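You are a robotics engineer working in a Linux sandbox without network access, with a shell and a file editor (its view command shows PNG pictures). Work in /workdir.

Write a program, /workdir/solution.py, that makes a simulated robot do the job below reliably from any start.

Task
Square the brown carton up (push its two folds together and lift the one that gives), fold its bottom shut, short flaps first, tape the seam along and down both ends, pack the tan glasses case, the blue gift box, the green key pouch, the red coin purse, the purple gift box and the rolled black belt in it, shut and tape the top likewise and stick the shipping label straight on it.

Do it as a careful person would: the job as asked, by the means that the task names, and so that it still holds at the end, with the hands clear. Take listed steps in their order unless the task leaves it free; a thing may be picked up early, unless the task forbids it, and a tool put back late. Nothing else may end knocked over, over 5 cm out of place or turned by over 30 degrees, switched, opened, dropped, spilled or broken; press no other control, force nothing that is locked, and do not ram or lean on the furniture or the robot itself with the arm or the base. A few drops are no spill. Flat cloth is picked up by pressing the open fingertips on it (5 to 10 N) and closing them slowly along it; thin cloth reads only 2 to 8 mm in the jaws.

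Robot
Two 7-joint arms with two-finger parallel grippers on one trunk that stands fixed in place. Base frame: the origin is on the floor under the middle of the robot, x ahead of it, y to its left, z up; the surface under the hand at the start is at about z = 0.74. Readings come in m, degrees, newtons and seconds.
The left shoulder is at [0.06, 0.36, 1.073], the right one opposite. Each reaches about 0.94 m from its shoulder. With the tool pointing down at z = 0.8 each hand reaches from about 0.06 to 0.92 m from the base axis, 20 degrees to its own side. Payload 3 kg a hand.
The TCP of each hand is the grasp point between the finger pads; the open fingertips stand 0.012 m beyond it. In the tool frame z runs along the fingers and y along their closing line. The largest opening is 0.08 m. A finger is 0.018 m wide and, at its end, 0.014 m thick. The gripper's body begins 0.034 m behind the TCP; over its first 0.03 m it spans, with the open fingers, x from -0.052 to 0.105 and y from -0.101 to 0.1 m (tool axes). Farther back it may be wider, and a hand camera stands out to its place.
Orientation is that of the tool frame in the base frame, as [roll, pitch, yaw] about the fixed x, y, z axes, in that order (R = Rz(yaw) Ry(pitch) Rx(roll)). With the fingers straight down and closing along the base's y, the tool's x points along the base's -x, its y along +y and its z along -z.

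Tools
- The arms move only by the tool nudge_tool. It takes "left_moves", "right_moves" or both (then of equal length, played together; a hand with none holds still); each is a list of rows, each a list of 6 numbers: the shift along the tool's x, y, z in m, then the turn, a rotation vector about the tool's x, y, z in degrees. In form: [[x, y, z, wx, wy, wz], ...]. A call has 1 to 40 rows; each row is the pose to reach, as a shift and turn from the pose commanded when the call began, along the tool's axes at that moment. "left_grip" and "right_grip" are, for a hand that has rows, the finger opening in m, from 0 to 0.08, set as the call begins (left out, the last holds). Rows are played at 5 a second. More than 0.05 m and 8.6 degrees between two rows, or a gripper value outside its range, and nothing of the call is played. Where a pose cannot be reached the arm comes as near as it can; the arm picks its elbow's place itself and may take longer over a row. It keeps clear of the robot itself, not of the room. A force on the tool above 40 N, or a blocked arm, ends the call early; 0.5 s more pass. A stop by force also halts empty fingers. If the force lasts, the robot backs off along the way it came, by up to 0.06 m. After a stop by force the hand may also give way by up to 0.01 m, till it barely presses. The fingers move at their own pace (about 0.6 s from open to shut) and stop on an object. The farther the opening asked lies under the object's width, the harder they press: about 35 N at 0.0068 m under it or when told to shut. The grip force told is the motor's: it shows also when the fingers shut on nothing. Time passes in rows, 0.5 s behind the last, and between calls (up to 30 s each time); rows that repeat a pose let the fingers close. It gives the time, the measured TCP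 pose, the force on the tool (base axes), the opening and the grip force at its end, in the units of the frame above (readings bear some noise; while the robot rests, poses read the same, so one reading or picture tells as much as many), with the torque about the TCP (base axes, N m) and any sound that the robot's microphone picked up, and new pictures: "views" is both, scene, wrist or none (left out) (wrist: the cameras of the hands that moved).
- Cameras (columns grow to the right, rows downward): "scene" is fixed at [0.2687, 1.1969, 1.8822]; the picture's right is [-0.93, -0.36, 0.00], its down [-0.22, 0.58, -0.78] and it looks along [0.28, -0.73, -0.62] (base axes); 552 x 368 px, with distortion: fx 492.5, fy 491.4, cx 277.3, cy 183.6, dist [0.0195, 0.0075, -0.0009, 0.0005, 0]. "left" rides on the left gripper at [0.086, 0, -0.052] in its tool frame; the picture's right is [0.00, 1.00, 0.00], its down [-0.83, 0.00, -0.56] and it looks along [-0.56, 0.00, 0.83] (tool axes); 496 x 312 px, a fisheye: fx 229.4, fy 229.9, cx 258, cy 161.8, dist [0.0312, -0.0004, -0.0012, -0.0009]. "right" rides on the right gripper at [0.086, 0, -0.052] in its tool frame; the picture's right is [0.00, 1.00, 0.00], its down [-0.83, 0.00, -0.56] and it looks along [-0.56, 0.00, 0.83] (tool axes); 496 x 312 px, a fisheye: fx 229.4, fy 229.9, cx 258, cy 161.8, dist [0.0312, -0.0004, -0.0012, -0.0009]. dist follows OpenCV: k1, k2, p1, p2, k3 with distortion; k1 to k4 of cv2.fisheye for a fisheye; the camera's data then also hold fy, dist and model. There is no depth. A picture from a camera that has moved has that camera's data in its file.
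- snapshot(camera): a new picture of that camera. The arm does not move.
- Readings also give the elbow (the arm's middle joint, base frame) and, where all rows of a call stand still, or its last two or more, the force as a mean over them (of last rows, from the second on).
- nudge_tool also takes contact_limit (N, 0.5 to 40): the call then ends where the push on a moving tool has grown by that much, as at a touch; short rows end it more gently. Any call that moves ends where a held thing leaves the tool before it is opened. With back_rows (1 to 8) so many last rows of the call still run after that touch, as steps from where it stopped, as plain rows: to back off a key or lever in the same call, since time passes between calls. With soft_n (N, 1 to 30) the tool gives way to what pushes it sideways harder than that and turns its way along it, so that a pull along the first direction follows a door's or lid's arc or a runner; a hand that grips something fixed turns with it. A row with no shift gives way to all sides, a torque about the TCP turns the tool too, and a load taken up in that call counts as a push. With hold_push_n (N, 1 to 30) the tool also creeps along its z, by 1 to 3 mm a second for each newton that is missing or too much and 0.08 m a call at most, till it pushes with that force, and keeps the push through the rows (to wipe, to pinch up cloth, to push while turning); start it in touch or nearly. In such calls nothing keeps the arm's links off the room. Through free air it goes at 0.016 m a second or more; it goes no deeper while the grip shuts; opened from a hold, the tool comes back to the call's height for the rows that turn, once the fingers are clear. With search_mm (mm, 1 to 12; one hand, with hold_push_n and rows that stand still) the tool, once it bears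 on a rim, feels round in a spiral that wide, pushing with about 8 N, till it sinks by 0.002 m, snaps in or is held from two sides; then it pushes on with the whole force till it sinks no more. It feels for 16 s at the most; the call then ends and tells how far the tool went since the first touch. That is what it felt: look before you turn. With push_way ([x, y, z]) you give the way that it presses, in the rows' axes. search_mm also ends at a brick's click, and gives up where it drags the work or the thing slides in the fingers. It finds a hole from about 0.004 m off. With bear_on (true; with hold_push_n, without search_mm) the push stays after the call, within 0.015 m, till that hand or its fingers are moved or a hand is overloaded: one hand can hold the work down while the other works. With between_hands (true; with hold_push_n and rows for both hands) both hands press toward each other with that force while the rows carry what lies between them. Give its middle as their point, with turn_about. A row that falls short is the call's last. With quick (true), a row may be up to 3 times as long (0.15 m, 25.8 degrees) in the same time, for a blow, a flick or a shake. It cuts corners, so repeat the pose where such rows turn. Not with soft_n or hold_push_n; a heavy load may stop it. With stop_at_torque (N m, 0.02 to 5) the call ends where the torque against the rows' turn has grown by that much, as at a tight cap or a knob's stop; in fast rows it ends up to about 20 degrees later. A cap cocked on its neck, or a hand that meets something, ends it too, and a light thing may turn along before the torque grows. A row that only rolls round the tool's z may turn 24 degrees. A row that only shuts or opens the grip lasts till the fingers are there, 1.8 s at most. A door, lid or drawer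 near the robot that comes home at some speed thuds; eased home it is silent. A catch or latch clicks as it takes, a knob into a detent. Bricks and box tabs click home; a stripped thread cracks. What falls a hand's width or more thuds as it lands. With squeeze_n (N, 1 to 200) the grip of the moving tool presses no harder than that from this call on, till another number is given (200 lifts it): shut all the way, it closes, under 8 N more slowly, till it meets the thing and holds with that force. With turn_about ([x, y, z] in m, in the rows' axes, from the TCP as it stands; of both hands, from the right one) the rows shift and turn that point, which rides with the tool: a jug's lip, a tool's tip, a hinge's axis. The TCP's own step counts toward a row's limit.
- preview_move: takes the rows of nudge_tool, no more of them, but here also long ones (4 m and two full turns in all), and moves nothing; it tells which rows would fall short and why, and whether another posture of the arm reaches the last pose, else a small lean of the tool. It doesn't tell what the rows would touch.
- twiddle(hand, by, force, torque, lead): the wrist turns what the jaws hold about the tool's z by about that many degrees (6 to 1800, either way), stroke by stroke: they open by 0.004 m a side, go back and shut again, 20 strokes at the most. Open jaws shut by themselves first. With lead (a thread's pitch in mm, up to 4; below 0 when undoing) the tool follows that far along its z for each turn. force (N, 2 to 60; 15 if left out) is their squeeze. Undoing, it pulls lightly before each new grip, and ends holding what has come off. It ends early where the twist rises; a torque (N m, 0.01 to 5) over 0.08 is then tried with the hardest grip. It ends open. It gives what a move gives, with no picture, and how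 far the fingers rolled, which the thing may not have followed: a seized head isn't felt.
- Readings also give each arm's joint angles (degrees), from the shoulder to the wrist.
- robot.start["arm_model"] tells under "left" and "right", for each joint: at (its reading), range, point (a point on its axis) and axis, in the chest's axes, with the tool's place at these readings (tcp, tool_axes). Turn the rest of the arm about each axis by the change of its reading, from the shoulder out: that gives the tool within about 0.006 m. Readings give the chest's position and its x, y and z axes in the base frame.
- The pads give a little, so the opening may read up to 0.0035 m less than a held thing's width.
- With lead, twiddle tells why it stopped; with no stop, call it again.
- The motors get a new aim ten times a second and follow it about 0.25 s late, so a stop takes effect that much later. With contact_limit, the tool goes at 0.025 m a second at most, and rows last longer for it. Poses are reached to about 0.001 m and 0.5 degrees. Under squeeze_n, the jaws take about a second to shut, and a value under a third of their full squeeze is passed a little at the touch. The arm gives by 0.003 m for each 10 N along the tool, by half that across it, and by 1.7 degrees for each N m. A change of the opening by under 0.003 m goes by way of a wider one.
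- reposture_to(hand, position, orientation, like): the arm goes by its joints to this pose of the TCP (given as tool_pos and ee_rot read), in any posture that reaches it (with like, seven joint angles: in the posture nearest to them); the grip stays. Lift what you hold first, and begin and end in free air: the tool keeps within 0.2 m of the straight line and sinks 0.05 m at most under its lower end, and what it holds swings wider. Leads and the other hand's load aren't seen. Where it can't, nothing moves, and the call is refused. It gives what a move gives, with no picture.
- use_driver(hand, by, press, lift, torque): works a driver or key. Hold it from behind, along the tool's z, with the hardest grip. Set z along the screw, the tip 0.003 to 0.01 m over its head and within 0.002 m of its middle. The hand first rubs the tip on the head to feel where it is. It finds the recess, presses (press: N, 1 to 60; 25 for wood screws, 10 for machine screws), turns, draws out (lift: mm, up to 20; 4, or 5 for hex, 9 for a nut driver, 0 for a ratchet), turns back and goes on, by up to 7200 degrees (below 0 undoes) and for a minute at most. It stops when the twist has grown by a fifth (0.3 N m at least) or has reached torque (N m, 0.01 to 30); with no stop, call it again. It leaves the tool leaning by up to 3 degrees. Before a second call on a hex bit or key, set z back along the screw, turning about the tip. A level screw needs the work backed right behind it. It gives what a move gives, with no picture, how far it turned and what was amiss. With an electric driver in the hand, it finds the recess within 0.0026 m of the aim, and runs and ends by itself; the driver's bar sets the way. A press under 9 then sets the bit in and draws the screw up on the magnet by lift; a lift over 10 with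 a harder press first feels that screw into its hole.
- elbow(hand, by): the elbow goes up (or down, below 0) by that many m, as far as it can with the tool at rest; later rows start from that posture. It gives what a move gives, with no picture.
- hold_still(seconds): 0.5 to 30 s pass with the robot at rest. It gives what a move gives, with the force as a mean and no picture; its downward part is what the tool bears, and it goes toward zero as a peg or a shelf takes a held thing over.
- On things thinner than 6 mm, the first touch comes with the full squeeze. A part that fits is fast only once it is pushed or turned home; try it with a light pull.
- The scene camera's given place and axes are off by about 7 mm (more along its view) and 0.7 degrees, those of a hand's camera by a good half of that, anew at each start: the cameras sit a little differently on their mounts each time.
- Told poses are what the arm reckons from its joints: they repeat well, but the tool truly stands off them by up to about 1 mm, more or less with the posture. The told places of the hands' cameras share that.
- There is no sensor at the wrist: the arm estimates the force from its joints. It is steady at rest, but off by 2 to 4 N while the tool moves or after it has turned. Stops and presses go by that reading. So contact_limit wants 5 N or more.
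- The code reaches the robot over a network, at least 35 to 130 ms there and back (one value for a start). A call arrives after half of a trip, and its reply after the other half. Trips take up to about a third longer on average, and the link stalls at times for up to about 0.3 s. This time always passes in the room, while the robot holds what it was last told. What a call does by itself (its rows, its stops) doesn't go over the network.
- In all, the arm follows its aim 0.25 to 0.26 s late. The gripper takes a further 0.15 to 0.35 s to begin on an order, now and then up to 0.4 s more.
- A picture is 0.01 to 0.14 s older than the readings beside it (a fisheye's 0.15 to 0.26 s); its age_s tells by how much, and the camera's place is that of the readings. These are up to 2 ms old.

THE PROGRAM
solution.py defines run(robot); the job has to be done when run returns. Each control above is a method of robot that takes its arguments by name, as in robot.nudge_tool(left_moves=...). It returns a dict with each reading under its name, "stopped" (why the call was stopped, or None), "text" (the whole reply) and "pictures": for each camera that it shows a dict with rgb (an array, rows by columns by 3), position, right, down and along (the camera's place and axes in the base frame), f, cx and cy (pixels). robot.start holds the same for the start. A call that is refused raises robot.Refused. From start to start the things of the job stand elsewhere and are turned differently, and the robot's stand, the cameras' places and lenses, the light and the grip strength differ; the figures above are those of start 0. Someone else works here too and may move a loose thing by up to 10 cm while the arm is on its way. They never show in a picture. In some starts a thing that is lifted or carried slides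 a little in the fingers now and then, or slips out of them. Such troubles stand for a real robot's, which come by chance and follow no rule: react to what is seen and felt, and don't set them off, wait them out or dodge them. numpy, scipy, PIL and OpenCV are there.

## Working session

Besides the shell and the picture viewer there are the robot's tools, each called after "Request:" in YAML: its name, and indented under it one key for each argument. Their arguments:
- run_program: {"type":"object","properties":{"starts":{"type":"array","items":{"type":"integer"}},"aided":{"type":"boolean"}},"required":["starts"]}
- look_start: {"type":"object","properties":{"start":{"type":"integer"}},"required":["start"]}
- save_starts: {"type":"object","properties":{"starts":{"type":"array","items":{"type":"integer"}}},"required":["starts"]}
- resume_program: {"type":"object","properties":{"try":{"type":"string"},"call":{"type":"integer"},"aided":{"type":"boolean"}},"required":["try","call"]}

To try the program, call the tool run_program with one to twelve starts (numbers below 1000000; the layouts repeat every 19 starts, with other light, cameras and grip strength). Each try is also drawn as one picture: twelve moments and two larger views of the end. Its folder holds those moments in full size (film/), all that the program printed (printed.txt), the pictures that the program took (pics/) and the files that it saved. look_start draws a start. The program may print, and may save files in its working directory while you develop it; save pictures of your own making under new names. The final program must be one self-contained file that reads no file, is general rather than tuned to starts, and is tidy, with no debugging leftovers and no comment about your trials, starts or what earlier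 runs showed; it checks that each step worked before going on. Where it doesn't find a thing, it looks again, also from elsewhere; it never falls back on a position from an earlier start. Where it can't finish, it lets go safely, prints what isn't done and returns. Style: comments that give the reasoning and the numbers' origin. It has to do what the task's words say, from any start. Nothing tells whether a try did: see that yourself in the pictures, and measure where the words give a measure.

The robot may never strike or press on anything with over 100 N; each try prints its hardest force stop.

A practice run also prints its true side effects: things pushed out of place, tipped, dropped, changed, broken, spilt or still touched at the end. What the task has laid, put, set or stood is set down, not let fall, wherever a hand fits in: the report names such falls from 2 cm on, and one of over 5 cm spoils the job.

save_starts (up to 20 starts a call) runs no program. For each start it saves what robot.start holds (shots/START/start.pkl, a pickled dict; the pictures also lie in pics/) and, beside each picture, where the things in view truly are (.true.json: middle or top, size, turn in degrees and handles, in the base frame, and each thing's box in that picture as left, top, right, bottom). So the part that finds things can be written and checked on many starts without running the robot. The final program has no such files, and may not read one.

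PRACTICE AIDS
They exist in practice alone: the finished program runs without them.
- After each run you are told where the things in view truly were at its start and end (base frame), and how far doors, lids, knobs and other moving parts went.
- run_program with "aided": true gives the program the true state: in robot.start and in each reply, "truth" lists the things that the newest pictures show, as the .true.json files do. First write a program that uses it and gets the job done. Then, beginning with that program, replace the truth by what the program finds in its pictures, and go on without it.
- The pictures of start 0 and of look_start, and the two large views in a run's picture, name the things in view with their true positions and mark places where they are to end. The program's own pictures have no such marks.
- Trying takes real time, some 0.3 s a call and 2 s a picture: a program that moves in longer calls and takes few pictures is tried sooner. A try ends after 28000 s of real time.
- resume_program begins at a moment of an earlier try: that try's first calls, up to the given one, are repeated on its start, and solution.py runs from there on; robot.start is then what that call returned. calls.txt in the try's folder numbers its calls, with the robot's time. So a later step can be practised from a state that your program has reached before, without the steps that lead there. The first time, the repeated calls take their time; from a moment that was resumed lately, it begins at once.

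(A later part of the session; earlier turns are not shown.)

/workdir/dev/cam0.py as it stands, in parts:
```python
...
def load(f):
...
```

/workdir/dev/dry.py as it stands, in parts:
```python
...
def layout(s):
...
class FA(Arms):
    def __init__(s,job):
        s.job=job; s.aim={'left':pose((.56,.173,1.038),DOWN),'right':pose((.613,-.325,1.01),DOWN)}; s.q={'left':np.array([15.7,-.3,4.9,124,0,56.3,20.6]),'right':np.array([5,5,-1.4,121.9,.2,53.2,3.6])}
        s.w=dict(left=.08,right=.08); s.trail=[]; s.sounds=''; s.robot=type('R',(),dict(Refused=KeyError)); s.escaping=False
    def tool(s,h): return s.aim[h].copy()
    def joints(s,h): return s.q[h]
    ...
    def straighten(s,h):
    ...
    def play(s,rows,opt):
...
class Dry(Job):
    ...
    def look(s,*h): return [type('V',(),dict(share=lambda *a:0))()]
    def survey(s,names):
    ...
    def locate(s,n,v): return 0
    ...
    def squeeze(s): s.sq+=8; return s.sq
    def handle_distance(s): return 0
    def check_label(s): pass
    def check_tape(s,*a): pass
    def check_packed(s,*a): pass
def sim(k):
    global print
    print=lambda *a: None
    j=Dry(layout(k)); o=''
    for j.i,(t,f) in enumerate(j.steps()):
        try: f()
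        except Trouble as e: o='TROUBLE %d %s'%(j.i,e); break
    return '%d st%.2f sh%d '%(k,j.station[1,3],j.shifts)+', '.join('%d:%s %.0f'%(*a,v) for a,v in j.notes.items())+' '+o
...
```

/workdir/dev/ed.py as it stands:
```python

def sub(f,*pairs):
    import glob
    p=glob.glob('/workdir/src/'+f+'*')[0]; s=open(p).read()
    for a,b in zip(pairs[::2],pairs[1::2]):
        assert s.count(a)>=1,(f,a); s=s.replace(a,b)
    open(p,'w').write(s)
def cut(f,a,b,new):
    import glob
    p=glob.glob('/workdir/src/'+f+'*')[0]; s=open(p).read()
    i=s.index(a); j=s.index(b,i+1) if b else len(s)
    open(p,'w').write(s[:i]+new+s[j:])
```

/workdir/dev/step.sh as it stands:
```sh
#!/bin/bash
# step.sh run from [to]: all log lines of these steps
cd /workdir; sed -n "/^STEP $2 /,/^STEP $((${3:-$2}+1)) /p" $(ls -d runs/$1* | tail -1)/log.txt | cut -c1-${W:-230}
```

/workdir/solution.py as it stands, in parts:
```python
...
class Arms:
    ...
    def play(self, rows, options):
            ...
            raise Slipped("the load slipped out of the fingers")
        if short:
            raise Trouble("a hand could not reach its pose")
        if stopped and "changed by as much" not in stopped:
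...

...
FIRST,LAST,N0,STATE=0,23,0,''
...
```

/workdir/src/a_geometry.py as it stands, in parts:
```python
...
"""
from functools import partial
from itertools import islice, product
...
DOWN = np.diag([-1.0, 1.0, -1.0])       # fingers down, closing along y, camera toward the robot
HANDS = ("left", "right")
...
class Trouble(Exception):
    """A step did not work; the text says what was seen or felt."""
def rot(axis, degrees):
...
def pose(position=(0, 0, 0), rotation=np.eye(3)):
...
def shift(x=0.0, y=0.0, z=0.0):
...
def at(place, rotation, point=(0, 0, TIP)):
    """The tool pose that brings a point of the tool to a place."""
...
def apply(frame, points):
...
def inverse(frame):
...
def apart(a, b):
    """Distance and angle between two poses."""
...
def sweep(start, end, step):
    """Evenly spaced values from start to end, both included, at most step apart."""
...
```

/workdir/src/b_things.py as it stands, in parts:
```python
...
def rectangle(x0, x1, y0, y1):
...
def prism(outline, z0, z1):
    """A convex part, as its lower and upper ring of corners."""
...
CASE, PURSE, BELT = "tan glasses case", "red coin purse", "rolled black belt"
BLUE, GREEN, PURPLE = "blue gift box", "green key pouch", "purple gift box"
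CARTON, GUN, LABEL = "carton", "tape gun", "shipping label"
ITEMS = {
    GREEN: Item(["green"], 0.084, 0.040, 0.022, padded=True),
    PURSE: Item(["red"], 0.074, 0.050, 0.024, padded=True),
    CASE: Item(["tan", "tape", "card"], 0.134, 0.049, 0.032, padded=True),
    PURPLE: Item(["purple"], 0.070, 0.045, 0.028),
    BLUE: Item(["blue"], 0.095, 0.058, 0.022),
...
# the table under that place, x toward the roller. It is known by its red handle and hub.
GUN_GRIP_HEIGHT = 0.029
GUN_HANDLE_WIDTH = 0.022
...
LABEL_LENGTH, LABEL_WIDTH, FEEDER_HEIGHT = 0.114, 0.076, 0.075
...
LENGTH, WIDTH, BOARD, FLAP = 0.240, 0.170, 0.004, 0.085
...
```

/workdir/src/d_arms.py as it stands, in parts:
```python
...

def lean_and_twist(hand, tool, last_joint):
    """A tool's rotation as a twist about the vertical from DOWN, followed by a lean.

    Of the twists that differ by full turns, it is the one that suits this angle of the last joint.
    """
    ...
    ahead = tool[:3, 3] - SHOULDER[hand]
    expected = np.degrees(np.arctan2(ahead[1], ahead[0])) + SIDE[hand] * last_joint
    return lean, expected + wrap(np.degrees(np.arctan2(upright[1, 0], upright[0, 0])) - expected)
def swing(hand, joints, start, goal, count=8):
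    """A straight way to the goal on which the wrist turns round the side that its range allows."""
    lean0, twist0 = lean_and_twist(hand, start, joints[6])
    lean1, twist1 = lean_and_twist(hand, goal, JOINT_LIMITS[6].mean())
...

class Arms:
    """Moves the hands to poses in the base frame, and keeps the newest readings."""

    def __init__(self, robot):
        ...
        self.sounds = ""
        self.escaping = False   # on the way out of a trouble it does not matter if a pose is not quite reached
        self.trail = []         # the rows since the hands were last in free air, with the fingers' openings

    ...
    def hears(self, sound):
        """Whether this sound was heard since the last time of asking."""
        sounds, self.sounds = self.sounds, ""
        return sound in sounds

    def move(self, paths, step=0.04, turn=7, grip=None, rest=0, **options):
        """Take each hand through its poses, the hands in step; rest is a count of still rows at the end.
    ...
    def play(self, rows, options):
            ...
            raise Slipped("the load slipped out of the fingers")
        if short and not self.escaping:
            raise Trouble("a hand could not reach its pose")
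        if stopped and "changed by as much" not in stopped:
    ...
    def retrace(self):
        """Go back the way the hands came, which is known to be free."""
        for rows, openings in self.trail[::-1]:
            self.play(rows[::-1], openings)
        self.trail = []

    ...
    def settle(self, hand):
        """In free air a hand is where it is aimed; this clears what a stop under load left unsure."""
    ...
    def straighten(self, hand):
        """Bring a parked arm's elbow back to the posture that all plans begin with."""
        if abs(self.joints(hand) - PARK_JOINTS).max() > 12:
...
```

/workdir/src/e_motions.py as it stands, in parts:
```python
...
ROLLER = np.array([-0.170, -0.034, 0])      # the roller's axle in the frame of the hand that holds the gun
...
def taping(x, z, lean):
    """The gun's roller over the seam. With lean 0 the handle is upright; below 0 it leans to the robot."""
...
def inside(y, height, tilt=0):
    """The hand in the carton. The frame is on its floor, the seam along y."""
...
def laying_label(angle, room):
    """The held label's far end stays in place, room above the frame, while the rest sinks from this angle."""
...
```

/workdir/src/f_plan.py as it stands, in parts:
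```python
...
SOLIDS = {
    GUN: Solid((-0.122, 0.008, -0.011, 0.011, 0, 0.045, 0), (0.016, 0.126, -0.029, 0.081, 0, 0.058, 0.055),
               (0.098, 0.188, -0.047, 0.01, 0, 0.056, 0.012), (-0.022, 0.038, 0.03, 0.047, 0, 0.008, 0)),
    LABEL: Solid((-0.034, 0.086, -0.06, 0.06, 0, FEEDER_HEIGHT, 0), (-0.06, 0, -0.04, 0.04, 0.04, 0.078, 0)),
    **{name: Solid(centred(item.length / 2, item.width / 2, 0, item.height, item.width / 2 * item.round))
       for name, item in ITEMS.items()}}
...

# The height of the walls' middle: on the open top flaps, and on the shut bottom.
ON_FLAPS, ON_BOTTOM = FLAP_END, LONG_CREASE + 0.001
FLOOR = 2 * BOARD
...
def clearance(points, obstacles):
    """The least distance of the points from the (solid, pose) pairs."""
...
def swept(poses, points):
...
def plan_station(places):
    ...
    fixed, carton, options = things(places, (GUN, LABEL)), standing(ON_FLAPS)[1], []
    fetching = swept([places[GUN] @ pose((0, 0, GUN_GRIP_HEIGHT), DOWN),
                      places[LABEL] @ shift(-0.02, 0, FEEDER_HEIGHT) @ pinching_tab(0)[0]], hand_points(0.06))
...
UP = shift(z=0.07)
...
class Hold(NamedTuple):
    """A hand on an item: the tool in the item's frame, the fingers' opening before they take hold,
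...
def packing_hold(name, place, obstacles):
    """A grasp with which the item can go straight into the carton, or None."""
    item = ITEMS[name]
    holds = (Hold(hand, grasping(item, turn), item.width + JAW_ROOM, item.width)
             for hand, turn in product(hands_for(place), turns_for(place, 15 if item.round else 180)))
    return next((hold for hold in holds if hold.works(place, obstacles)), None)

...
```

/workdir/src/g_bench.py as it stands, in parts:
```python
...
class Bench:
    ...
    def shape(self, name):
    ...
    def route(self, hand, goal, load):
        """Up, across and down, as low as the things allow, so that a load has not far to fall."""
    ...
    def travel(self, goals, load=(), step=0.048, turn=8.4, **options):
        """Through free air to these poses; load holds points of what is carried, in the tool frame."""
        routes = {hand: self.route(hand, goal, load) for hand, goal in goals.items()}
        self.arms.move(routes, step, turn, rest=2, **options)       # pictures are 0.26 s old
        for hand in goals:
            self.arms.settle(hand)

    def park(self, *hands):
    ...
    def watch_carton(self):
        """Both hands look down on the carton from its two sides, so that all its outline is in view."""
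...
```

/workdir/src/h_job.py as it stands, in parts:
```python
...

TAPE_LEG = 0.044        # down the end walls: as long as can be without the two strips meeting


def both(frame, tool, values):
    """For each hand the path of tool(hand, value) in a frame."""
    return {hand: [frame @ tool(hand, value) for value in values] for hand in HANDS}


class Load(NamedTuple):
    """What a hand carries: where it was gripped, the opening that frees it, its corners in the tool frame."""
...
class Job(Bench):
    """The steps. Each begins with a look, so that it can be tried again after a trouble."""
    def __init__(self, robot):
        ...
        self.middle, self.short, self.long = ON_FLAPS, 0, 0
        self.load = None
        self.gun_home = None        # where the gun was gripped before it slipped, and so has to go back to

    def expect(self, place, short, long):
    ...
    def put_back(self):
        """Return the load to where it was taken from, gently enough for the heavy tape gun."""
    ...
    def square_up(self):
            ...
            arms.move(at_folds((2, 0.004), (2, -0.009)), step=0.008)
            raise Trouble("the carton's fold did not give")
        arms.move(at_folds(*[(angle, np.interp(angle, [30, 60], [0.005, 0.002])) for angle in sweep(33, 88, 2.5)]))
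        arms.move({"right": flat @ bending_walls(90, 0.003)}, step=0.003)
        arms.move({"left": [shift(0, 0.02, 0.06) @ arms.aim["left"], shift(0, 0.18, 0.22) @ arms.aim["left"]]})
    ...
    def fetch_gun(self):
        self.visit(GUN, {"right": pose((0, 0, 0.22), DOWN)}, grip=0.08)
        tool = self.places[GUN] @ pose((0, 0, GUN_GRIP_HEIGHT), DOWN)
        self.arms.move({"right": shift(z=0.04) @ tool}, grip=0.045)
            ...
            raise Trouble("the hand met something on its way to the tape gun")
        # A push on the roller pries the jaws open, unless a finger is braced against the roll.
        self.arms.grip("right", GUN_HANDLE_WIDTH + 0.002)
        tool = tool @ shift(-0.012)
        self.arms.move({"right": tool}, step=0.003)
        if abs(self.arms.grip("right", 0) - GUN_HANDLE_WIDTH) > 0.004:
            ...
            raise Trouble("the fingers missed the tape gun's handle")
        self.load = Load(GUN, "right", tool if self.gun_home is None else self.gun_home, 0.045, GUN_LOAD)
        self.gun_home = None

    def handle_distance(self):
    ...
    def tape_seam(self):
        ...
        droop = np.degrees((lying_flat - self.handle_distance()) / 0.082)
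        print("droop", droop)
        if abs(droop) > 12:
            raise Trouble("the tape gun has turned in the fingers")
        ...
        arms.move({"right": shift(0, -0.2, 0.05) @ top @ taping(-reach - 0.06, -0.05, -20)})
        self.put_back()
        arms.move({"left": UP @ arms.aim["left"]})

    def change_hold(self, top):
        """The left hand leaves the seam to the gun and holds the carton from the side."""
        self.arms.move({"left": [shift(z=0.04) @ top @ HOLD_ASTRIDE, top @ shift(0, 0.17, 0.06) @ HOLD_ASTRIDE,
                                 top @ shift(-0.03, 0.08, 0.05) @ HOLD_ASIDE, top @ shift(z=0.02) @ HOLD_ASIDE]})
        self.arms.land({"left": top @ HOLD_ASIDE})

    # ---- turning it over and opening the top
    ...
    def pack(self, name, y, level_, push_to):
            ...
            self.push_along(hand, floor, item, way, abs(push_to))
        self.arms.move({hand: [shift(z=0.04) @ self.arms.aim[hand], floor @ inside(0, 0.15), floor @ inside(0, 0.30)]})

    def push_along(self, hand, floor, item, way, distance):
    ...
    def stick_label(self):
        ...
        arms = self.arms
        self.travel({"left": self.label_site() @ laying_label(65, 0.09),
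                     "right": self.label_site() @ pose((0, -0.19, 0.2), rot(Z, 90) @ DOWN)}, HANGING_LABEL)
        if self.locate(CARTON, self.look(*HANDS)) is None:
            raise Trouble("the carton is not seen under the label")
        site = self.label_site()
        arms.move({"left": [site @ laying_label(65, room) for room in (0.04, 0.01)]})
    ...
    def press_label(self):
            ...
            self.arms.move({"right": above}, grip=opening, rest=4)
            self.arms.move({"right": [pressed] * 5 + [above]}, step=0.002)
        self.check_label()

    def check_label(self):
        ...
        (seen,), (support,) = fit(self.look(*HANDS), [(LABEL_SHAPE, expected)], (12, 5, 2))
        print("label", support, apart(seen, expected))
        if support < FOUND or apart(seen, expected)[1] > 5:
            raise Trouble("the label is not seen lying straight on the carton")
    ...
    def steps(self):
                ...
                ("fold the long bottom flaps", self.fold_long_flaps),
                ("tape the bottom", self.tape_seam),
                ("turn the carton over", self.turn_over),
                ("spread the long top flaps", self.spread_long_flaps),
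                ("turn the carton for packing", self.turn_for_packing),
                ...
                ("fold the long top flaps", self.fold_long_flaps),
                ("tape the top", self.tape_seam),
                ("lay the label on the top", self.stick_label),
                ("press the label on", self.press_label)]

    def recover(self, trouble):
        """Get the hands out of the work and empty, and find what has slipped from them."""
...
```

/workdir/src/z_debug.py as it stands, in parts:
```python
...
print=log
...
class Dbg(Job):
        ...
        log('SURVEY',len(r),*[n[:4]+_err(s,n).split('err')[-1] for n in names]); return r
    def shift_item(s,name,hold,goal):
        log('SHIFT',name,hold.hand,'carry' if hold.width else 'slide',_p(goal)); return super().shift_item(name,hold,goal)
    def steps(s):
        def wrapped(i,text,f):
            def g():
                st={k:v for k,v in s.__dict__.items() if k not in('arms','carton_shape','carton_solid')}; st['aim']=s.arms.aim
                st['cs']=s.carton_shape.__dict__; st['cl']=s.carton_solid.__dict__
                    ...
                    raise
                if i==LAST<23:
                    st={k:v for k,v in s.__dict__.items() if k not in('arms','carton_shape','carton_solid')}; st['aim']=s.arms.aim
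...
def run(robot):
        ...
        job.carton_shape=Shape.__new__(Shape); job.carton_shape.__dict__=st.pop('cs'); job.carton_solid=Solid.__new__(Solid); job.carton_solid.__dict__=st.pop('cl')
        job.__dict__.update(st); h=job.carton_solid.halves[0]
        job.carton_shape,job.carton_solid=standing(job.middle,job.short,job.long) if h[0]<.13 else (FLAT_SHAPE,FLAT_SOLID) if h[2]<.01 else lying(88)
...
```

```bash
cd /workdir; cat > /tmp/e.py <<'EOF'
exec(open('/workdir/dev/ed.py').read())
sub('a_','from functools import partial','from contextlib import suppress\nfrom functools import partial')
sub('d_','''class Arms:
''','''class OutOfReach(Trouble):
    """An arm did not get to a pose."""


class Arms:
''',
'''        self.escaping = False   # on the way out of a trouble it does not matter if a pose is not quite reached
''','',
'''        if short and not self.escaping:
            raise Trouble("a hand could not reach its pose")''','''        if short:
            raise OutOfReach("a hand could not reach its pose")''',
'''        sounds, self.sounds = self.sounds, ""
''','''        sounds, self.sounds = self.sounds, self.sounds.replace(sound, "")
''',
'''            self.play(rows[::-1], openings)
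''','''            with suppress(Trouble):
                self.move({hand: [row[hand] for row in rows[::-1]] for hand in rows[0]}, **openings)
''',
'''"""Bring a parked arm's elbow back to the posture that all plans begin with."""''',
'''"""Bring an arm by its joints to the resting posture, which all plans begin with."""''')
sub('g_','''        routes = {hand: self.route(hand, goal, load) for hand, goal in goals.items()}
        self.arms.move(routes, step, turn, rest=2, **options)       # pictures are 0.26 s old
        for hand in goals:
''','''        def go():       # two still rows at the end, since pictures are up to 0.26 s old
            routes = {hand: self.route(hand, goal, load) for hand, goal in goals.items()}
            self.arms.move(routes, step, turn, rest=2, **options)

        try:
            go()
        except OutOfReach:      # an arm is wound up from its last work
            for hand in goals:
                self.arms.straighten(hand)
            go()
        for hand in goals:
''')
sub('f_','''    item = ITEMS[name]
    holds = (Hold(''','''    item = ITEMS[name]
    if clearance(swept([shift(z=z) @ place for z in (0.05, 0.13)], SOLIDS[name].rim), obstacles) < 0.003:
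        return None     # an end of it lies under the label's tab or under a spread flap
    holds = (Hold(''',
'places[GUN] @ pose((0, 0, GUN_GRIP_HEIGHT), DOWN),','places[GUN] @ GUN_GRIP,',
'''
# The height of the walls' middle''','''# What the gun and the hanging label add to the hand that carries them, as points in its frame.
GUN_LOAD = [apply(inverse(GUN_GRIP), SOLIDS[GUN].rim * [1, 1, k]) for k in (0, 2)]
LABEL_LOAD = prism(rectangle(-LABEL_WIDTH / 2, LABEL_WIDTH / 2, -0.02, 0), 0, LABEL_LENGTH)

# The height of the walls' middle''')
sub('b_','GUN_GRIP_HEIGHT = 0.029','GUN_GRIP = pose((0, 0, 0.029), DOWN)')
sub('h_','HANGING_LABEL)','LABEL_LOAD)',
'self.places[GUN] @ pose((0, 0, GUN_GRIP_HEIGHT), DOWN)','self.places[GUN] @ GUN_GRIP',
'''unless a finger is braced against the roll.
''','''unless a finger is braced against the roll.
        # That is about 3 mm away; to be sure of it the fingers slide on, and push the gun along.
''',
'''        tool = tool @ shift(-0.012)
        self.arms.move({"right": tool}, step=0.003)''','''        self.arms.move({"right": tool @ shift(-0.012)}, step=0.003)''',
'''        self.load = Load(GUN, "right", tool if self.gun_home is None else self.gun_home, 0.045, GUN_LOAD)
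        self.gun_home = None
''','''        home = tool @ shift(-0.003) if self.gun_home is None else self.gun_home
        self.load, self.gun_home = Load(GUN, "right", home, 0.045, GUN_LOAD), None
''',
'''        self.load = None
        self.gun_home''','''        self.load = None
        self.lost = None            # what has left the fingers and is still to be found
        self.gun_home''',
'''        self.put_back()
        arms.move({"left": UP @ arms.aim["left"]})
''','''        arms.move({"left": UP @ arms.aim["left"]})

    def return_gun(self):
        if self.gun_home is not None:       # it has slipped on its way back
            self.fetch_gun()
        if self.load:
            self.put_back()
''',
'''        print("droop", droop)
''','',
'''        print("label", support, apart(seen, expected))
''','',
'''floor @ inside(0, 0.15), floor @ inside(0, 0.30)]})
''','''floor @ inside(0, 0.15), floor @ inside(0, 0.26)]}, rest=2)
        self.arms.settle(hand)
        if self.seen_inside(item, hand, level_ + item.height) < 0.2:
            self.lost = name
            raise Trouble(f"the {name} is not seen in the carton")

    def seen_inside(self, item, hand, height):
        """How much of the item's colours shows in the carton at this height, as a share of its top."""
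        cells = list(product(sweep(-WIDTH / 2, WIDTH / 2, 0.004), sweep(-LENGTH / 2, LENGTH / 2, 0.004), [height]))
        share = self.look(hand)[0].share(item.shape.colours, apply(self.floor(), cells))
        return share * LENGTH * WIDTH / (item.length * item.width)
''',
'''                ("tape the bottom", self.tape_seam),
''','''                ("tape the bottom", self.tape_seam),
                ("put the tape gun down", self.return_gun),
''',
'''                ("tape the top", self.tape_seam),
''','''                ("tape the top", self.tape_seam),
                ("put the tape gun back", self.return_gun),
''',
'''("press the label on", self.press_label)]''','''("press the label on", self.press_label),
                ("take the hands away", partial(self.park, *HANDS))]''',
'''            self.arms.move({"right": [pressed] * 5 + [above]}, step=0.002)
''','''            self.arms.move({"right": [pressed] * 5 + [above]}, step=0.002)
            self.arms.settle("right")
''',
'''        self.travel({"left": self.label_site() @ laying_label(65, 0.09),
                     "right": self.label_site() @ pose((0, -0.19, 0.2), rot(Z, 90) @ DOWN)}, LABEL_LOAD)
        if self.locate(CARTON, self.look(*HANDS)) is None:
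            raise Trouble("the carton is not seen under the label")
''','''        for x, z in ((0, 0.2), (-0.06, 0.26), (0.06, 0.24)):
            self.travel({"left": self.label_site() @ laying_label(65, 0.09),
                         "right": self.label_site() @ pose((x, -0.19, z), rot(Z, 90) @ DOWN)}, LABEL_LOAD)
            if self.locate(CARTON, self.look(*HANDS)) is not None:
                break
        else:
            raise Trouble("the carton is not seen under the label")
''',
'''            raise Trouble("the carton's fold did not give")
''','''            raise Trouble("the carton's fold did not give")
        arms.trail = []     # from here the way out leads up, not back under the folds
''',
'''TAPE_LEG = 0.044        # down the end walls: as long as can be without the two strips meeting
''','''TAPE_LEG = 0.044        # down the end walls: as long as can be without the two strips meeting

# (item, where along the seam it is set down, the level that it lies on, where its near side is pushed to).
# The three low items go to the ends, so that the short flaps can be bent down over them; the others
# make a stack of 86 mm in the middle, where the floor is one board lower.
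PACKING = [(BLUE, 0.022, -BOARD, 0.060), (PURSE, -0.022, -BOARD, -0.066), (GREEN, -0.022, -BOARD, -0.029),
           (CASE, 0.009, -BOARD, 0), (PURPLE, 0.004, 0.028, 0), (BELT, 0.0, 0.056, 0)]
''')
cut('h_','    def recover(self, trouble):',None,'''    def withdraw(self, trouble):
        """Get the hands out of the work, and empty."""
        arms = self.arms
        if not self.load:
            arms.retrace()
        elif isinstance(trouble, Slipped):
            if self.load.name == GUN:
                self.gun_home = self.load.taken_at
            self.lost, self.load, arms.trail = self.load.name, None, []
        else:
            if self.load.name == GUN:
                with suppress(Trouble):     # back along the handle, which takes the roller off any face
                    arms.move({"right": shift(z=0.02) @ arms.aim["right"] @ shift(0.06, 0.015)}, step=0.01)
            self.put_back()
        self.park(*HANDS)

    def take_stock(self):
        """Find what has left the fingers, and see where the trouble has left the carton."""
        if self.lost in ITEMS:
            self.find_fallen(self.lost)
        elif self.lost:
            self.places.pop(self.lost, None)
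            self.survey([self.lost])
        self.lost = None
        if CARTON in self.places:
            self.watch_carton()

    def do(self):
        steps, troubles, setbacks = self.steps(), [], (Trouble, self.arms.robot.Refused)
        while steps and len(troubles) < TRIES:
            text, step = steps[0]
            try:
                if troubles:
                    self.withdraw(troubles[-1])
                    self.take_stock()
                step()
                steps, troubles = steps[1:], []
            except setbacks as trouble:
                print(f"Trying to {text}: {trouble}.")
                troubles.append(trouble)
        if troubles:
            with suppress(*setbacks):
                self.withdraw(troubles[-1])
        print("Not done: " + "; ".join(text for text, _ in steps) if steps else "Done.")


def run(robot):
    Job(robot).do()
''')
sub('h_','''TAPE_LEG = 0.044''','''TRIES = 5               # of one step, before the job is given up
TAPE_LEG = 0.044''')
sub('z_','if i==LAST<23:','if i==LAST<26:',
'''    def shift_item(s,name,hold,goal):''','''    def handle_distance(s):
        r=super().handle_distance(); p=s.__dict__.pop('_hd',None)
        if s.arms.aim['right'][2,2]<-.9: s._hd=r
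        else: log('droop',round(np.degrees((p-r)/.082),1))
        return r
    def seen_inside(s,*a):
        r=super().seen_inside(*a); log('INSIDE %.2f'%r); return r
    def check_label(s):
        try: super().check_label()
        finally: log('label',_sup[-1])
    def shift_item(s,name,hold,goal):''')
EOF
python3 /tmp/e.py; sed -i 's/def check_packed(s,\*a): pass/def seen_inside(s,*a): return 1/; s/; s.escaping=False//' dev/dry.py; grep -n GUN_GRIP_HEIGHT -r src dev | head; src/mk.py 26 && echo ok
cat > dev/dry2.py <<'EOF'
# recovery dry run: at every call of the given steps, copy the job and withdraw
exec(open('/workdir/dev/dry.py').read().split("if __name__")[0])
import copy
def sim2(k):
    j=Dry(layout(k)); out={}; play=FA.play; busy=[0]
    def p(s,rows,opt):
        r=play(s,rows,opt)
        if not busy[0] and j.load and j.i in STEPS:
            busy[0]=1; f=sys._getframe(1)
            while 'h_job' not in f.f_code.co_filename or f.f_code.co_name=='roll': f=f.f_back
            c=copy.copy(j); c.arms=copy.copy(j.arms); c.arms.job=c; c.notes={}; c.places=dict(j.places)
            for a in('aim','q','w'): setattr(c.arms,a,dict(getattr(j.arms,a)))
            c.withdraw(Trouble())
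            if c.notes: out[j.i,f.f_lineno]=', '.join('%s %.0f'%(a[1],v) for a,v in c.notes.items())
            busy[0]=0
        return r
    FA.play=p
    for j.i,(t,f) in enumerate(j.steps()): f()
    FA.play=play
    return '%d st%.2f\n'%(k,j.station[1,3])+''.join('  %s %s\n'%(a,v[:200]) for a,v in out.items())
STEPS=eval(sys.argv[2])
from multiprocessing import Pool
for r in Pool(2).imap(sim2,eval(sys.argv[1])): print(r,end='',flush=True)
EOF
OMP_NUM_THREADS=1 python3 dev/dry2.py "[2,7]" "[7,22]"
```

```text
ok
2 st-0.00
7 st0.12
  (7, 358) r j4@put_back102 0, r SHORT@put_back102 -15
  (7, 360) r j4@put_back102 0, r SHORT@put_back102 -175
  (7, 363) r j4@put_back102 0, r SHORT@put_back102 -175
  (7, 364) r j4@put_back102 0, r SHORT@put_back102 -200
  (22, 372) r j5@put_back102 0, r SHORT@put_back102 -381, r j4@put_back102 0, r j2@put_back102 0, r arm-table@put_back102 -59, r j2@put_back103 0, r j2@put_down95 0, r j2@put_back105 2
  (22, 382) r j5@put_back102 0, r SHORT@put_back102 -620, r j4@put_back102 0, r arm-table@put_back102 -22, r j6@put_back102 0, r j1@put_back102 1, r j1@put_back103 0, r j1@put_down95 0, r j1@put_back105 1
```

```bash
cd /workdir; cat > /tmp/e.py <<'EOF'
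exec(open('/workdir/dev/ed.py').read())
sub('d_','def lean_and_twist(hand, tool, last_joint):','def lean_and_twist(hand, tool, wrist_turn):',
'suits this angle of the last joint.',"suits this turn of the wrist's joints.",'SIDE[hand] * last_joint','SIDE[hand] * wrist_turn',
'lean_and_twist(hand, start, joints[6])','lean_and_twist(hand, start, joints[6] + 0.8 * joints[4])')
sub('h_','''            if self.load.name == GUN:
                with suppress(Trouble):     # back along the handle, which takes the roller off any face
                    arms.move({"right": shift(z=0.02) @ arms.aim["right"] @ shift(0.06, 0.015)}, step=0.01)
''','''            if self.load.name == GUN and arms.aim["right"][2, 2] > -0.3:
                # Drawn back along its handle, the raised gun comes off any face; then it leaves to the right.
                off = shift(z=0.02) @ arms.aim["right"] @ shift(0.03, 0.015)
                with suppress(Trouble):
                    arms.move({"right": [off, shift(0, -0.22, 0.02) @ off]}, step=0.012)
''')
EOF
python3 /tmp/e.py; OMP_NUM_THREADS=1 python3 dev/dry2.py "[2,7,4,0]" "[7,22]"
```

```text
2 st-0.00
  (7, 337) r j4@withdraw620 2
  (7, 372) r j4@withdraw620 0, r SHORT@withdraw620 -49, r SHORT@put_back102 -21, r j4@put_back102 0
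  (7, 375) r j4@withdraw620 0, r SHORT@withdraw620 -30, r SHORT@put_back102 -7, r j4@put_back102 0
  (7, 377) r j4@withdraw620 0, r SHORT@withdraw620 -29, r SHORT@put_back102 -6, r j4@put_back102 0
  (7, 382) r j4@withdraw620 0, r SHORT@withdraw620 -20, r SHORT@put_back102 -2, r j4@put_back102 0
  (7, 389) r j4@withdraw620 1, r j4@put_back102 4
  (22, 372) r j4@withdraw620 0, r SHORT@withdraw620 -7, r j4@put_back102 1
  (22, 375) r j4@withdraw620 1, r j4@put_back102 3
  (22, 377) r j4@withdraw620 1, r j4@put_back102 3
  (22, 382) r j4@withdraw620 3
  (22, 389) r j4@withdraw620 2, r j4@put_back102 5
7 st0.12
  (7, 372) r j4@withdraw620 0, r SHORT@withdraw620 -23, r j4@put_back102 0
  (7, 375) r j4@withdraw620 0, r SHORT@withdraw620 -10, r j4@put_back102 2
  (7, 377) r j4@withdraw620 0, r SHORT@withdraw620 -9, r j4@put_back102 2
  (7, 382) r j4@withdraw620 0, r SHORT@withdraw620 -4, r j4@put_back102 2
  (7, 389) r j4@withdraw620 4
  (22, 372) r j4@withdraw620 2, r j4@put_back102 4
  (22, 375) r j4@withdraw620 3
  (22, 377) r j4@withdraw620 4
4 st0.16
  (7, 349) r j4@withdraw620 0, r SHORT@withdraw620 -18
  (7, 372) r j4@withdraw620 0, r j4@put_back102 3
  (7, 375) r j4@withdraw620 2, r j4@put_back102 5
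  (7, 377) r j4@withdraw620 2, r j4@put_back102 5
  (7, 382) r j4@withdraw620 3
  (22, 349) r j4@withdraw620 0, r SHORT@withdraw620 -25
  (22, 372) r j4@withdraw620 4
0 st-0.00
  (7, 337) r j4@withdraw620 2
  (7, 372) r j4@withdraw620 0, r SHORT@withdraw620 -50, r SHORT@put_back102 -20, r j4@put_back102 0
  (7, 375) r j4@withdraw620 0, r SHORT@withdraw620 -30, r SHORT@put_back102 -6, r j4@put_back102 0
  (7, 377) r j4@withdraw620 0, r SHORT@withdraw620 -29, r SHORT@put_back102 -5, r j4@put_back102 0
  (7, 382) r j4@withdraw620 0, r SHORT@withdraw620 -20, r j4@put_back102 0
  (7, 389) r j4@withdraw620 1, r j4@put_back102 4
  (22, 372) r j4@withdraw620 0, r SHORT@withdraw620 -7, r j4@put_back102 1
  (22, 375) r j4@withdraw620 1, r j4@put_back102 3
  (22, 377) r j4@withdraw620 1, r j4@put_back102 3
  (22, 382) r j4@withdraw620 3
  (22, 389) r j4@withdraw620 2, r j4@put_back102 5
```

```bash
cd /workdir; cat > /tmp/e.py <<'EOF'
exec(open('/workdir/dev/ed.py').read())
cut('h_','''                # Drawn back along its handle''','''            self.put_back()
        self.park''','''                # The raised gun comes off the card, then leaves to the right and stands up about its roller.
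                off = shift(z=0.008) @ arms.aim["right"] @ shift(0.012, 0.02)
                aside = at(apply(off, ROLLER) - 0.22 * Y, taping(0, 0, -10)[:3, :3], ROLLER)
                with suppress(Trouble):
                    arms.move({"right": [off, aside]}, step=0.012)
''')
EOF
python3 /tmp/e.py; OMP_NUM_THREADS=1 python3 dev/dry2.py "[2,7,4,0]" "[7,22]"; OMP_NUM_THREADS=1 python3 dev/dry.py "range(19)"
```

```text
2 st-0.00
  (7, 337) r SHORT@withdraw621 -168, r j4@withdraw621 0, r SHORT@put_back102 -55, r j4@put_back102 0
  (22, 337) r j4@withdraw621 0, r SHORT@withdraw621 -45, r SHORT@put_back102 -63, r j4@put_back102 0
7 st0.12
4 st0.16
  (7, 349) r j4@withdraw621 0, r SHORT@withdraw621 -7
  (22, 349) r j4@withdraw621 0, r SHORT@withdraw621 -34
0 st-0.00
  (7, 337) r SHORT@withdraw621 -33, r j4@withdraw621 0, r SHORT@put_back102 -147, r j4@put_back102 0
  (22, 337) r j4@withdraw621 0, r SHORT@withdraw621 -43, r SHORT@put_back102 -75, r j4@put_back102 0
0 st-0.00 sh5  
1 st-0.00 sh5  
2 st-0.00 sh2  
3 st-0.00 sh3  
4 st0.16 sh3  
5 st0.07 sh2  
6 st-0.00 sh3  
7 st0.12 sh2  
8 st0.04 sh2  
9 st0.01 sh4  
10 st-0.00 sh2 18:l shipping@pick91 0 
11 st0.03 sh3  
12 st0.03 sh2  
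13 st0.01 sh3  
14 st0.04 sh2  
15 st-0.00 sh2  
16 st-0.00 sh1  
17 st0.05 sh4  
18 st-0.00 sh1  
```

```bash
cd /workdir; sed -i 's/apply(off, ROLLER) - 0.22 \* Y,/apply(off, ROLLER) + (-0.03, -0.2, 0),/' src/h_job.py; src/mk.py 26
```

```text
(no output)
```

Request:
run_program:
  starts: [156,159]
  aided: true

```text
start 156: the program ran to its end; ended at 381 s after 131 calls; force stops 0; side effects: order gun is still touched; picture: runs/061_start156/film.png
truly, at the start (base frame, m): brown carton middle [0.652, 0.251, 0.742], turned -68.0 degrees; tan glasses case middle [0.719, 0.694, 0.756], turned -99.0 degrees; brown carton inside top [0.61, 0.234, 0.828], turned -68.0 degrees; blue gift box middle [0.772, -0.292, 0.751], turned 25.0 degrees; green key pouch middle [0.603, -0.247, 0.751], turned -114.0 degrees; red coin purse middle [0.626, 0.457, 0.752], turned 143.0 degrees; purple gift box middle [0.926, -0.238, 0.754], turned 44.0 degrees; rolled black belt middle [0.87, 0.68, 0.755], turned 101.0 degrees; shipping label middle [0.839, 0.538, 0.815], turned -97.0 degrees; brown carton back bottom flap middle [0.629, 0.058, 0.752], turned to 0.0 degrees (shut 90.0, open 0.0); red tape gun middle [0.755, -0.088, 0.769], turned -8.0 degrees; brown carton back wall middle [0.716, 0.093, 0.752], turned to 178.0 degrees (shut 90.0, open 0.0); brown carton back top flap middle [0.803, 0.129, 0.752], turned to 0.0 degrees (shut 90.0, open 0.0); brown carton left wall middle [0.638, 0.283, 0.749], turned to 2.0 degrees (shut 90.0, open 0.0); brown carton left bottom flap middle [0.555, 0.249, 0.749], turned to 0.0 degrees (shut 90.0, open 0.0); brown carton front bottom flap middle [0.565, 0.215, 0.742], turned to 0.0 degrees (shut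 90.0, open 0.0)
truly, at the end (base frame, m): brown carton middle [0.61, 0.071, 0.876], turned -7.0 degrees; tan glasses case middle [0.719, 0.694, 0.756], turned -99.0 degrees; brown carton inside top [0.621, 0.157, 0.921], turned -7.0 degrees; blue gift box middle [0.772, -0.292, 0.751], turned 25.0 degrees; green key pouch middle [0.603, -0.247, 0.751], turned -114.0 degrees; red coin purse middle [0.627, 0.536, 0.752], turned 142.0 degrees; purple gift box middle [0.926, -0.238, 0.754], turned 44.0 degrees; rolled black belt middle [0.87, 0.68, 0.755], turned 101.0 degrees; shipping label middle [0.839, 0.538, 0.815], turned -97.0 degrees; red tape gun middle [0.429, -0.009, 1.079], turned -5.0 degrees; brown carton back bottom flap middle [0.633, 0.2, 0.927], turned to 90.0 degrees (shut 90.0, open 0.0); brown carton right bottom flap middle [0.703, 0.148, 0.923], turned to 90.5 degrees (shut 90.0, open 0.0); brown carton back wall middle [0.639, 0.243, 0.876], turned to 92.2 degrees (shut 90.0, open 0.0); brown carton front bottom flap middle [0.616, 0.114, 0.927], turned to 90.3 degrees (shut 90.0, open 0.0); brown carton left bottom flap middle [0.546, 0.166, 0.922], turned to 91.5 degrees (shut 90.0, open 0.0); brown carton right wall middle [0.745, 0.141, 0.876], turned to 87.8 degrees (shut 90.0, open 0.0)
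truly, parts that move: brown carton back bottom flap turns from 90 (shut) to 0 (open) degrees: 0 at the start, 0 to 90 on the way, 90 at the end; brown carton back wall turns from 90 (shut) to 0 (open) degrees: 178 at the start, 48 to 178 on the way, 92.2 at the end; brown carton back top flap turns from 90 (shut) to 0 (open) degrees: 0 at the start, 0 to 0.9 on the way, 0.9 at the end; brown carton left wall turns from 90 (shut) to 0 (open) degrees: 2 at the start, 2 to 132 on the way, 87.8 at the end; brown carton left bottom flap turns from 90 (shut) to 0 (open) degrees: 0 at the start, 0 to 150.4 on the way, 91.5 at the end; brown carton front bottom flap turns from 90 (shut) to 0 (open) degrees: 0 at the start, 0 to 90.3 on the way, 90.3 at the end; brown carton left top flap turns from 90 (shut) to 0 (open) degrees: 0 at the start, 0 to 0.2 on the way, 0.2 at the end; brown carton front top flap turns from 90 (shut) to 0 (open) degrees: 0 at the start, -1.4 to 1.4 on the way, 1.4 at the end

start 159: the program ran to its end; ended at 376 s after 130 calls; force stops 0; side effects: order gun is still touched; picture: runs/061_start159/film.png
truly, at the start (base frame, m): brown carton middle [0.648, 0.231, 0.742], turned -72.0 degrees; tan glasses case middle [0.84, 0.696, 0.756], turned -89.0 degrees; brown carton inside top [0.605, 0.217, 0.828], turned -72.0 degrees; blue gift box middle [0.772, -0.286, 0.751], turned -13.0 degrees; green key pouch middle [0.649, -0.262, 0.751], turned -54.0 degrees; red coin purse middle [0.608, 0.428, 0.752], turned -59.0 degrees; purple gift box middle [0.935, -0.232, 0.754], turned -110.0 degrees; rolled black belt middle [0.664, 0.572, 0.755], turned -11.0 degrees; shipping label middle [0.873, 0.543, 0.815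], turned -118.0 degrees; red tape gun middle [0.768, -0.097, 0.769], turned 2.0 degrees; brown carton back bottom flap middle [0.61, 0.04, 0.752], turned to 0.0 degrees (shut 90.0, open 0.0); brown carton back wall middle [0.699, 0.069, 0.752], turned to 178.0 degrees (shut 90.0, open 0.0); brown carton back top flap middle [0.789, 0.097, 0.752], turned to 0.0 degrees (shut 90.0, open 0.0); brown carton front bottom flap middle [0.558, 0.202, 0.742], turned to 0.0 degrees (shut 90.0, open 0.0); brown carton left bottom flap middle [0.552, 0.237, 0.749], turned to 0.0 degrees (shut 90.0, open 0.0)
truly, at the end (base frame, m): brown carton middle [0.615, 0.036, 0.876], turned -8.0 degrees; tan glasses case middle [0.84, 0.696, 0.756], turned -89.0 degrees; brown carton inside top [0.628, 0.122, 0.921], turned -8.0 degrees; blue gift box middle [0.772, -0.286, 0.751], turned -13.0 degrees; green key pouch middle [0.649, -0.262, 0.751], turned -54.0 degrees; red coin purse middle [0.606, 0.496, 0.752], turned -58.0 degrees; purple gift box middle [0.935, -0.232, 0.754], turned -110.0 degrees; rolled black belt middle [0.664, 0.572, 0.755], turned -11.0 degrees; shipping label middle [0.873, 0.543, 0.815], turned -118.0 degrees; red tape gun middle [0.436, -0.046, 1.078], turned -8.0 degrees; brown carton back bottom flap middle [0.64, 0.164, 0.927], turned to 90.3 degrees (shut 90.0, open 0.0); brown carton right bottom flap middle [0.709, 0.112, 0.922], turned to 91.3 degrees (shut 90.0, open 0.0); brown carton back wall middle [0.647, 0.207, 0.876], turned to 92.3 degrees (shut 90.0, open 0.0); brown carton front bottom flap middle [0.622, 0.079, 0.927], turned to 90.2 degrees (shut 90.0, open 0.0); brown carton left bottom flap middle [0.553, 0.131, 0.922], turned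 to 91.2 degrees (shut 90.0, open 0.0); brown carton right wall middle [0.752, 0.104, 0.876], turned to 87.7 degrees (shut 90.0, open 0.0)
truly, parts that move: brown carton back bottom flap turns from 90 (shut) to 0 (open) degrees: 0 at the start, 0 to 90.3 on the way, 90.3 at the end; brown carton back wall turns from 90 (shut) to 0 (open) degrees: 178 at the start, 48.1 to 178 on the way, 92.3 at the end; brown carton back top flap turns from 90 (shut) to 0 (open) degrees: 0 at the start, 0 to 1.6 on the way, 1.6 at the end; brown carton front bottom flap turns from 90 (shut) to 0 (open) degrees: 0 at the start, -0.1 to 90.3 on the way, 90.2 at the end; brown carton left bottom flap turns from 90 (shut) to 0 (open) degrees: 0 at the start, 0 to 149.8 on the way, 91.2 at the end; brown carton left wall turns from 90 (shut) to 0 (open) degrees: 2 at the start, 2 to 131.9 on the way, 87.7 at the end; brown carton left top flap turns from 90 (shut) to 0 (open) degrees: 0 at the start, 0 to 0 on the way, 0 at the end; brown carton front top flap turns from 90 (shut) to 0 (open) degrees: 0 at the start, 0 to 1 on the way, 1 at the end
```

```bash
cd /workdir; dev/s.sh; W=110 dev/step.sh 061_start156 7 8 | tail -50;  W=110 dev/step.sh 061_start159 7 8 | grep -E 'rip|snap'
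```

```text
## runs/061_start156
STEP 0 look over the table @0
  SURVEY 6 cart(1 -1 0) tape(1 1 1) ship(-1 1 -0) gree(1 2 -0) red (-1 1 -2) tan (-1 1 0) purp(-1 2 -0) blue(1 2 0) roll(-0 -0 -0)
STEP 4 fold the short bottom flaps @56
  LOC carton (621 161 -89.7) err(0 1 0) off 24 f0.96
STEP 7 tape the bottom @83
  EXC Traceback (most recent call last):
    File "solution.py", line 2051, in run
      elif hasattr(job,'do'): job.do()
                              ~~~~~~^^
    File "solution.py", line 1931, in do
      step()
      ~~~~^^
    File "solution.py", line 2028, in g
      pickle.dump((i,s.arms.robot.n,st),open('state_%d.pkl'%s.arms.robot.n,'wb')); log('STEP',i,text,'@%d'%s.arms.robot.n)
      ~~~~~~~~~~~^^^^^^^^^^^^^^^^^^^^^^^^^^^^^^^^^^^^^^^^^^^^^^^^^^^^^^^^^^^^^^^^
  _pickle.PicklingError: Can't pickle <class '<run_path>.Load'>: import of module '<run_path>' failed
  
  END @131
## runs/061_start159
STEP 0 look over the table @0
  SURVEY 6 cart(-1 -2 -0) tape(-1 -1 -0) ship(-1 -1 0) gree(-1 -1 0) red (-1 -1 0) tan (-2 -1 -1) purp(-2 -1 -0) blue(-1 -1 0) roll(-1 -3 -0)
STEP 4 fold the short bottom flaps @56
  LOC carton (626 119 -90.3) err(0 -1 -0) off 19 f0.95
STEP 7 tape the bottom @83
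  EXC Traceback (most recent call last):
    File "solution.py", line 2051, in run
      elif hasattr(job,'do'): job.do()
                              ~~~~~~^^
    File "solution.py", line 1931, in do
      step()
      ~~~~^^
    File "solution.py", line 2028, in g
      pickle.dump((i,s.arms.robot.n,st),open('state_%d.pkl'%s.arms.robot.n,'wb')); log('STEP',i,text,'@%d'%s.arms.robot.n)
      ~~~~~~~~~~~^^^^^^^^^^^^^^^^^^^^^^^^^^^^^^^^^^^^^^^^^^^^^^^^^^^^^^^^^^^^^^^^
  _pickle.PicklingError: Can't pickle <class '<run_path>.Load'>: import of module '<run_path>' failed
  
  END @130
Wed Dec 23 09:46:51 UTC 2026
 c94 t308 |R 719 -99 769 F-2,0,-1 w24 
 c95 t309 |R 731 -100 769 F-3,0,-2 w24 
 c96 t310 |R 731 -100 769 F-2,0,-3 w22 T-0.2,-0.2,-0.3 w22.0 
 c98 t313 |R 731 -101 819 F-2,0,-6 w22 T-0.1,0.0,-0.1 w21.8 
 c99 t321 |R 790 -91 1127 F-4,-1,-9 w22 T1.1,-0.1,-0.6 w21.8 
droop -1.3
 c101 t323 |R 808 131 1053 F-1,0,-9 w22 T0.9,-0.1,-0.1 w21.8 
 c102 t324 |R 794 133 1054 F-3,0,-8 w22 T0.8,-0.1,-0.5 w21.8 
 c103 t326 |R 785 133 1069 F3,-1,-9 w22 T0.8,-1.1,-0.7 w22.0 rip
 c104 t328 |R 782 133 1092 F4,0,-10 w22 T0.8,-1.4,-0.9 w22.2 rip
 c105 t332 |R 766 137 1118 F-2,0,-9 w22 T1.3,0.0,-0.4 w21.8 
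 c106 t333 |R 766 137 1119 F-2,0,-9 w22 T1.2,0.0,-0.4 w21.8 
 c107 t335 |R 766 137 1116 F-2,0,-9 w22 T1.2,-0.0,-0.3 w21.8 
 c108 t336 |R 767 138 1115 F-3,1,-9 w22 T1.2,-0.0,-0.3 w21.8 
 c109 t337 |R 766 138 1114 F-3,1,-8 w22 T1.1,0.0,-0.2 w21.8 
 c110 t338 |R 766 137 1113 F-2,2,-7 w22 T1.1,0.0,-0.1 w21.8 
 c111 t339 |R 766 138 1112 F-3,1,-7 w22 T1.1,0.0,-0.2 w21.8 
 c112 t340 |R 766 137 1111 F-2,0,-7 w22 T1.2,0.1,-0.1 w21.8 
 c113 t342 |R 766 137 1111 F-2,0,-4 w22 T1.1,-0.0,-0.1 w21.8 rip
 c114 t343 |R 766 137 1111 F-2,0,-2 w22 T1.1,0.0,-0.1 w21.8 
 c115 t345 |R 697 149 1110 F-1,-2,-3 w22 T1.2,0.1,-0.2 w21.8 rip
 c116 t350 |L 663 218 959 F1,0,0 w80 
 c117 t352 |L 662 217 944 F-4,-1,11 w80 
 c118 t360 |R 387 198 1064 F-3,1,0 w22 T0.7,-0.8,-0.3 w21.8 rip, rip, rip, rip, rip
 c119 t364 |R 325 207 976 F-3,1,-6 w22 T0.9,-0.0,-0.3 w21.8 
 c120 t365 |R 325 207 976 F-3,0,-7 w22 T0.9,0.0,-0.4 w21.8 
 c121 t367 |R 329 207 975 F-2,1,-8 w22 T0.9,0.0,-0.3 w21.8 
 c122 t368 |R 331 206 975 F-2,2,-6 w22 T0.8,0.0,-0.3 w21.8 
 c123 t369 |R 333 207 975 F-6,3,-7 w22 T0.8,0.1,-0.5 w21.8 
 c124 t370 |R 334 206 975 F-9,2,-7 w22 T0.9,0.3,-0.6 w21.8 rip
 c125 t371 |R 334 206 975 F-10,1,-6 w22 T0.8,0.4,-0.6 w21.8 
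 c126 t373 |R 335 206 954 F-10,3,-7 w22 T0.8,0.2,-0.5 w21.8 
 c127 t375 |R 395 196 1028 F-8,2,-8 w22 T0.8,0.6,-0.6 w22.0 rip
 c128 t376 |R 405 195 1034 F-8,0,-8 w22 T1.1,0.5,-0.6 w22.0 snap
 c129 t378 |R 352 203 1034 F-3,0,-7 w22 T1.1,0.0,-0.3 w22.0 
 c130 t379 |R 403 -6 1101 F-4,-1,-8 w22 T1.0,-0.0,-0.5 w21.8 
 c131 t381 |L 662 218 1009 F-1,-1,0 w80 
EXC Traceback (most recent call last):
  File "solution.py", line 2051, in run
    elif hasattr(job,'do'): job.do()
                            ~~~~~~^^
  File "solution.py", line 1931, in do
    step()
    ~~~~^^
  File "solution.py", line 2028, in g
    pickle.dump((i,s.arms.robot.n,st),open('state_%d.pkl'%s.arms.robot.n,'wb')); log('STEP',i,text,'@%d'%s.arm
    ~~~~~~~~~~~^^^^^^^^^^^^^^^^^^^^^^^^^^^^^^^^^^^^^^^^^^^^^^^^^^^^^^^^^^^^^^^^
_pickle.PicklingError: Can't pickle <class '<run_path>.Load'>: import of module '<run_path>' failed

END @131
 c85 snap fbf=49 bbf=50 ftf=1
 c91 snap fbf=89 bbf=90
 c103 t323 |R 792 91 1068 F12,0,-5 w22 T-0.2,-1.5,0.2 w21.9 rip
 c104 t325 |R 789 91 1093 F12,-1,-6 w22 T0.0,-1.6,0.2 w22.3 rip
 c113 t338 |R 772 96 1110 F6,-1,2 w22 T-0.2,-0.5,0.5 w21.9 rip
 c114 t341 |R 704 107 1110 F6,0,2 w22 T-0.1,-0.3,0.4 w21.9 rip, rip
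 c117 t355 |R 394 160 1064 F4,-1,2 w22 T-0.1,-0.5,0.6 w21.9 rip, rip, rip, rip, rip
 c123 t366 |R 341 170 974 F-1,0,-2 w22 T0.0,0.5,0.2 w21.9 rip
 c125 t368 |R 342 170 953 F-4,1,-3 w22 T0.1,0.5,0.2 w21.9 rip
 c127 t372 |R 412 158 1033 F0,1,-4 w22 T0.1,0.5,0.3 w21.9 snap
```

```bash
cd /workdir; cat > /tmp/e.py <<'EOF'
exec(open('/workdir/dev/ed.py').read())
sub('z_',"st['aim']=s.arms.aim","st['aim']=s.arms.aim; st['load']=s.load and tuple(s.load)",
"job.__dict__.update(st);","job.__dict__.update(st); job.load=job.load and Load(*job.load);")
EOF
python3 /tmp/e.py; src/mk.py 26
```

```text
(no output)
```

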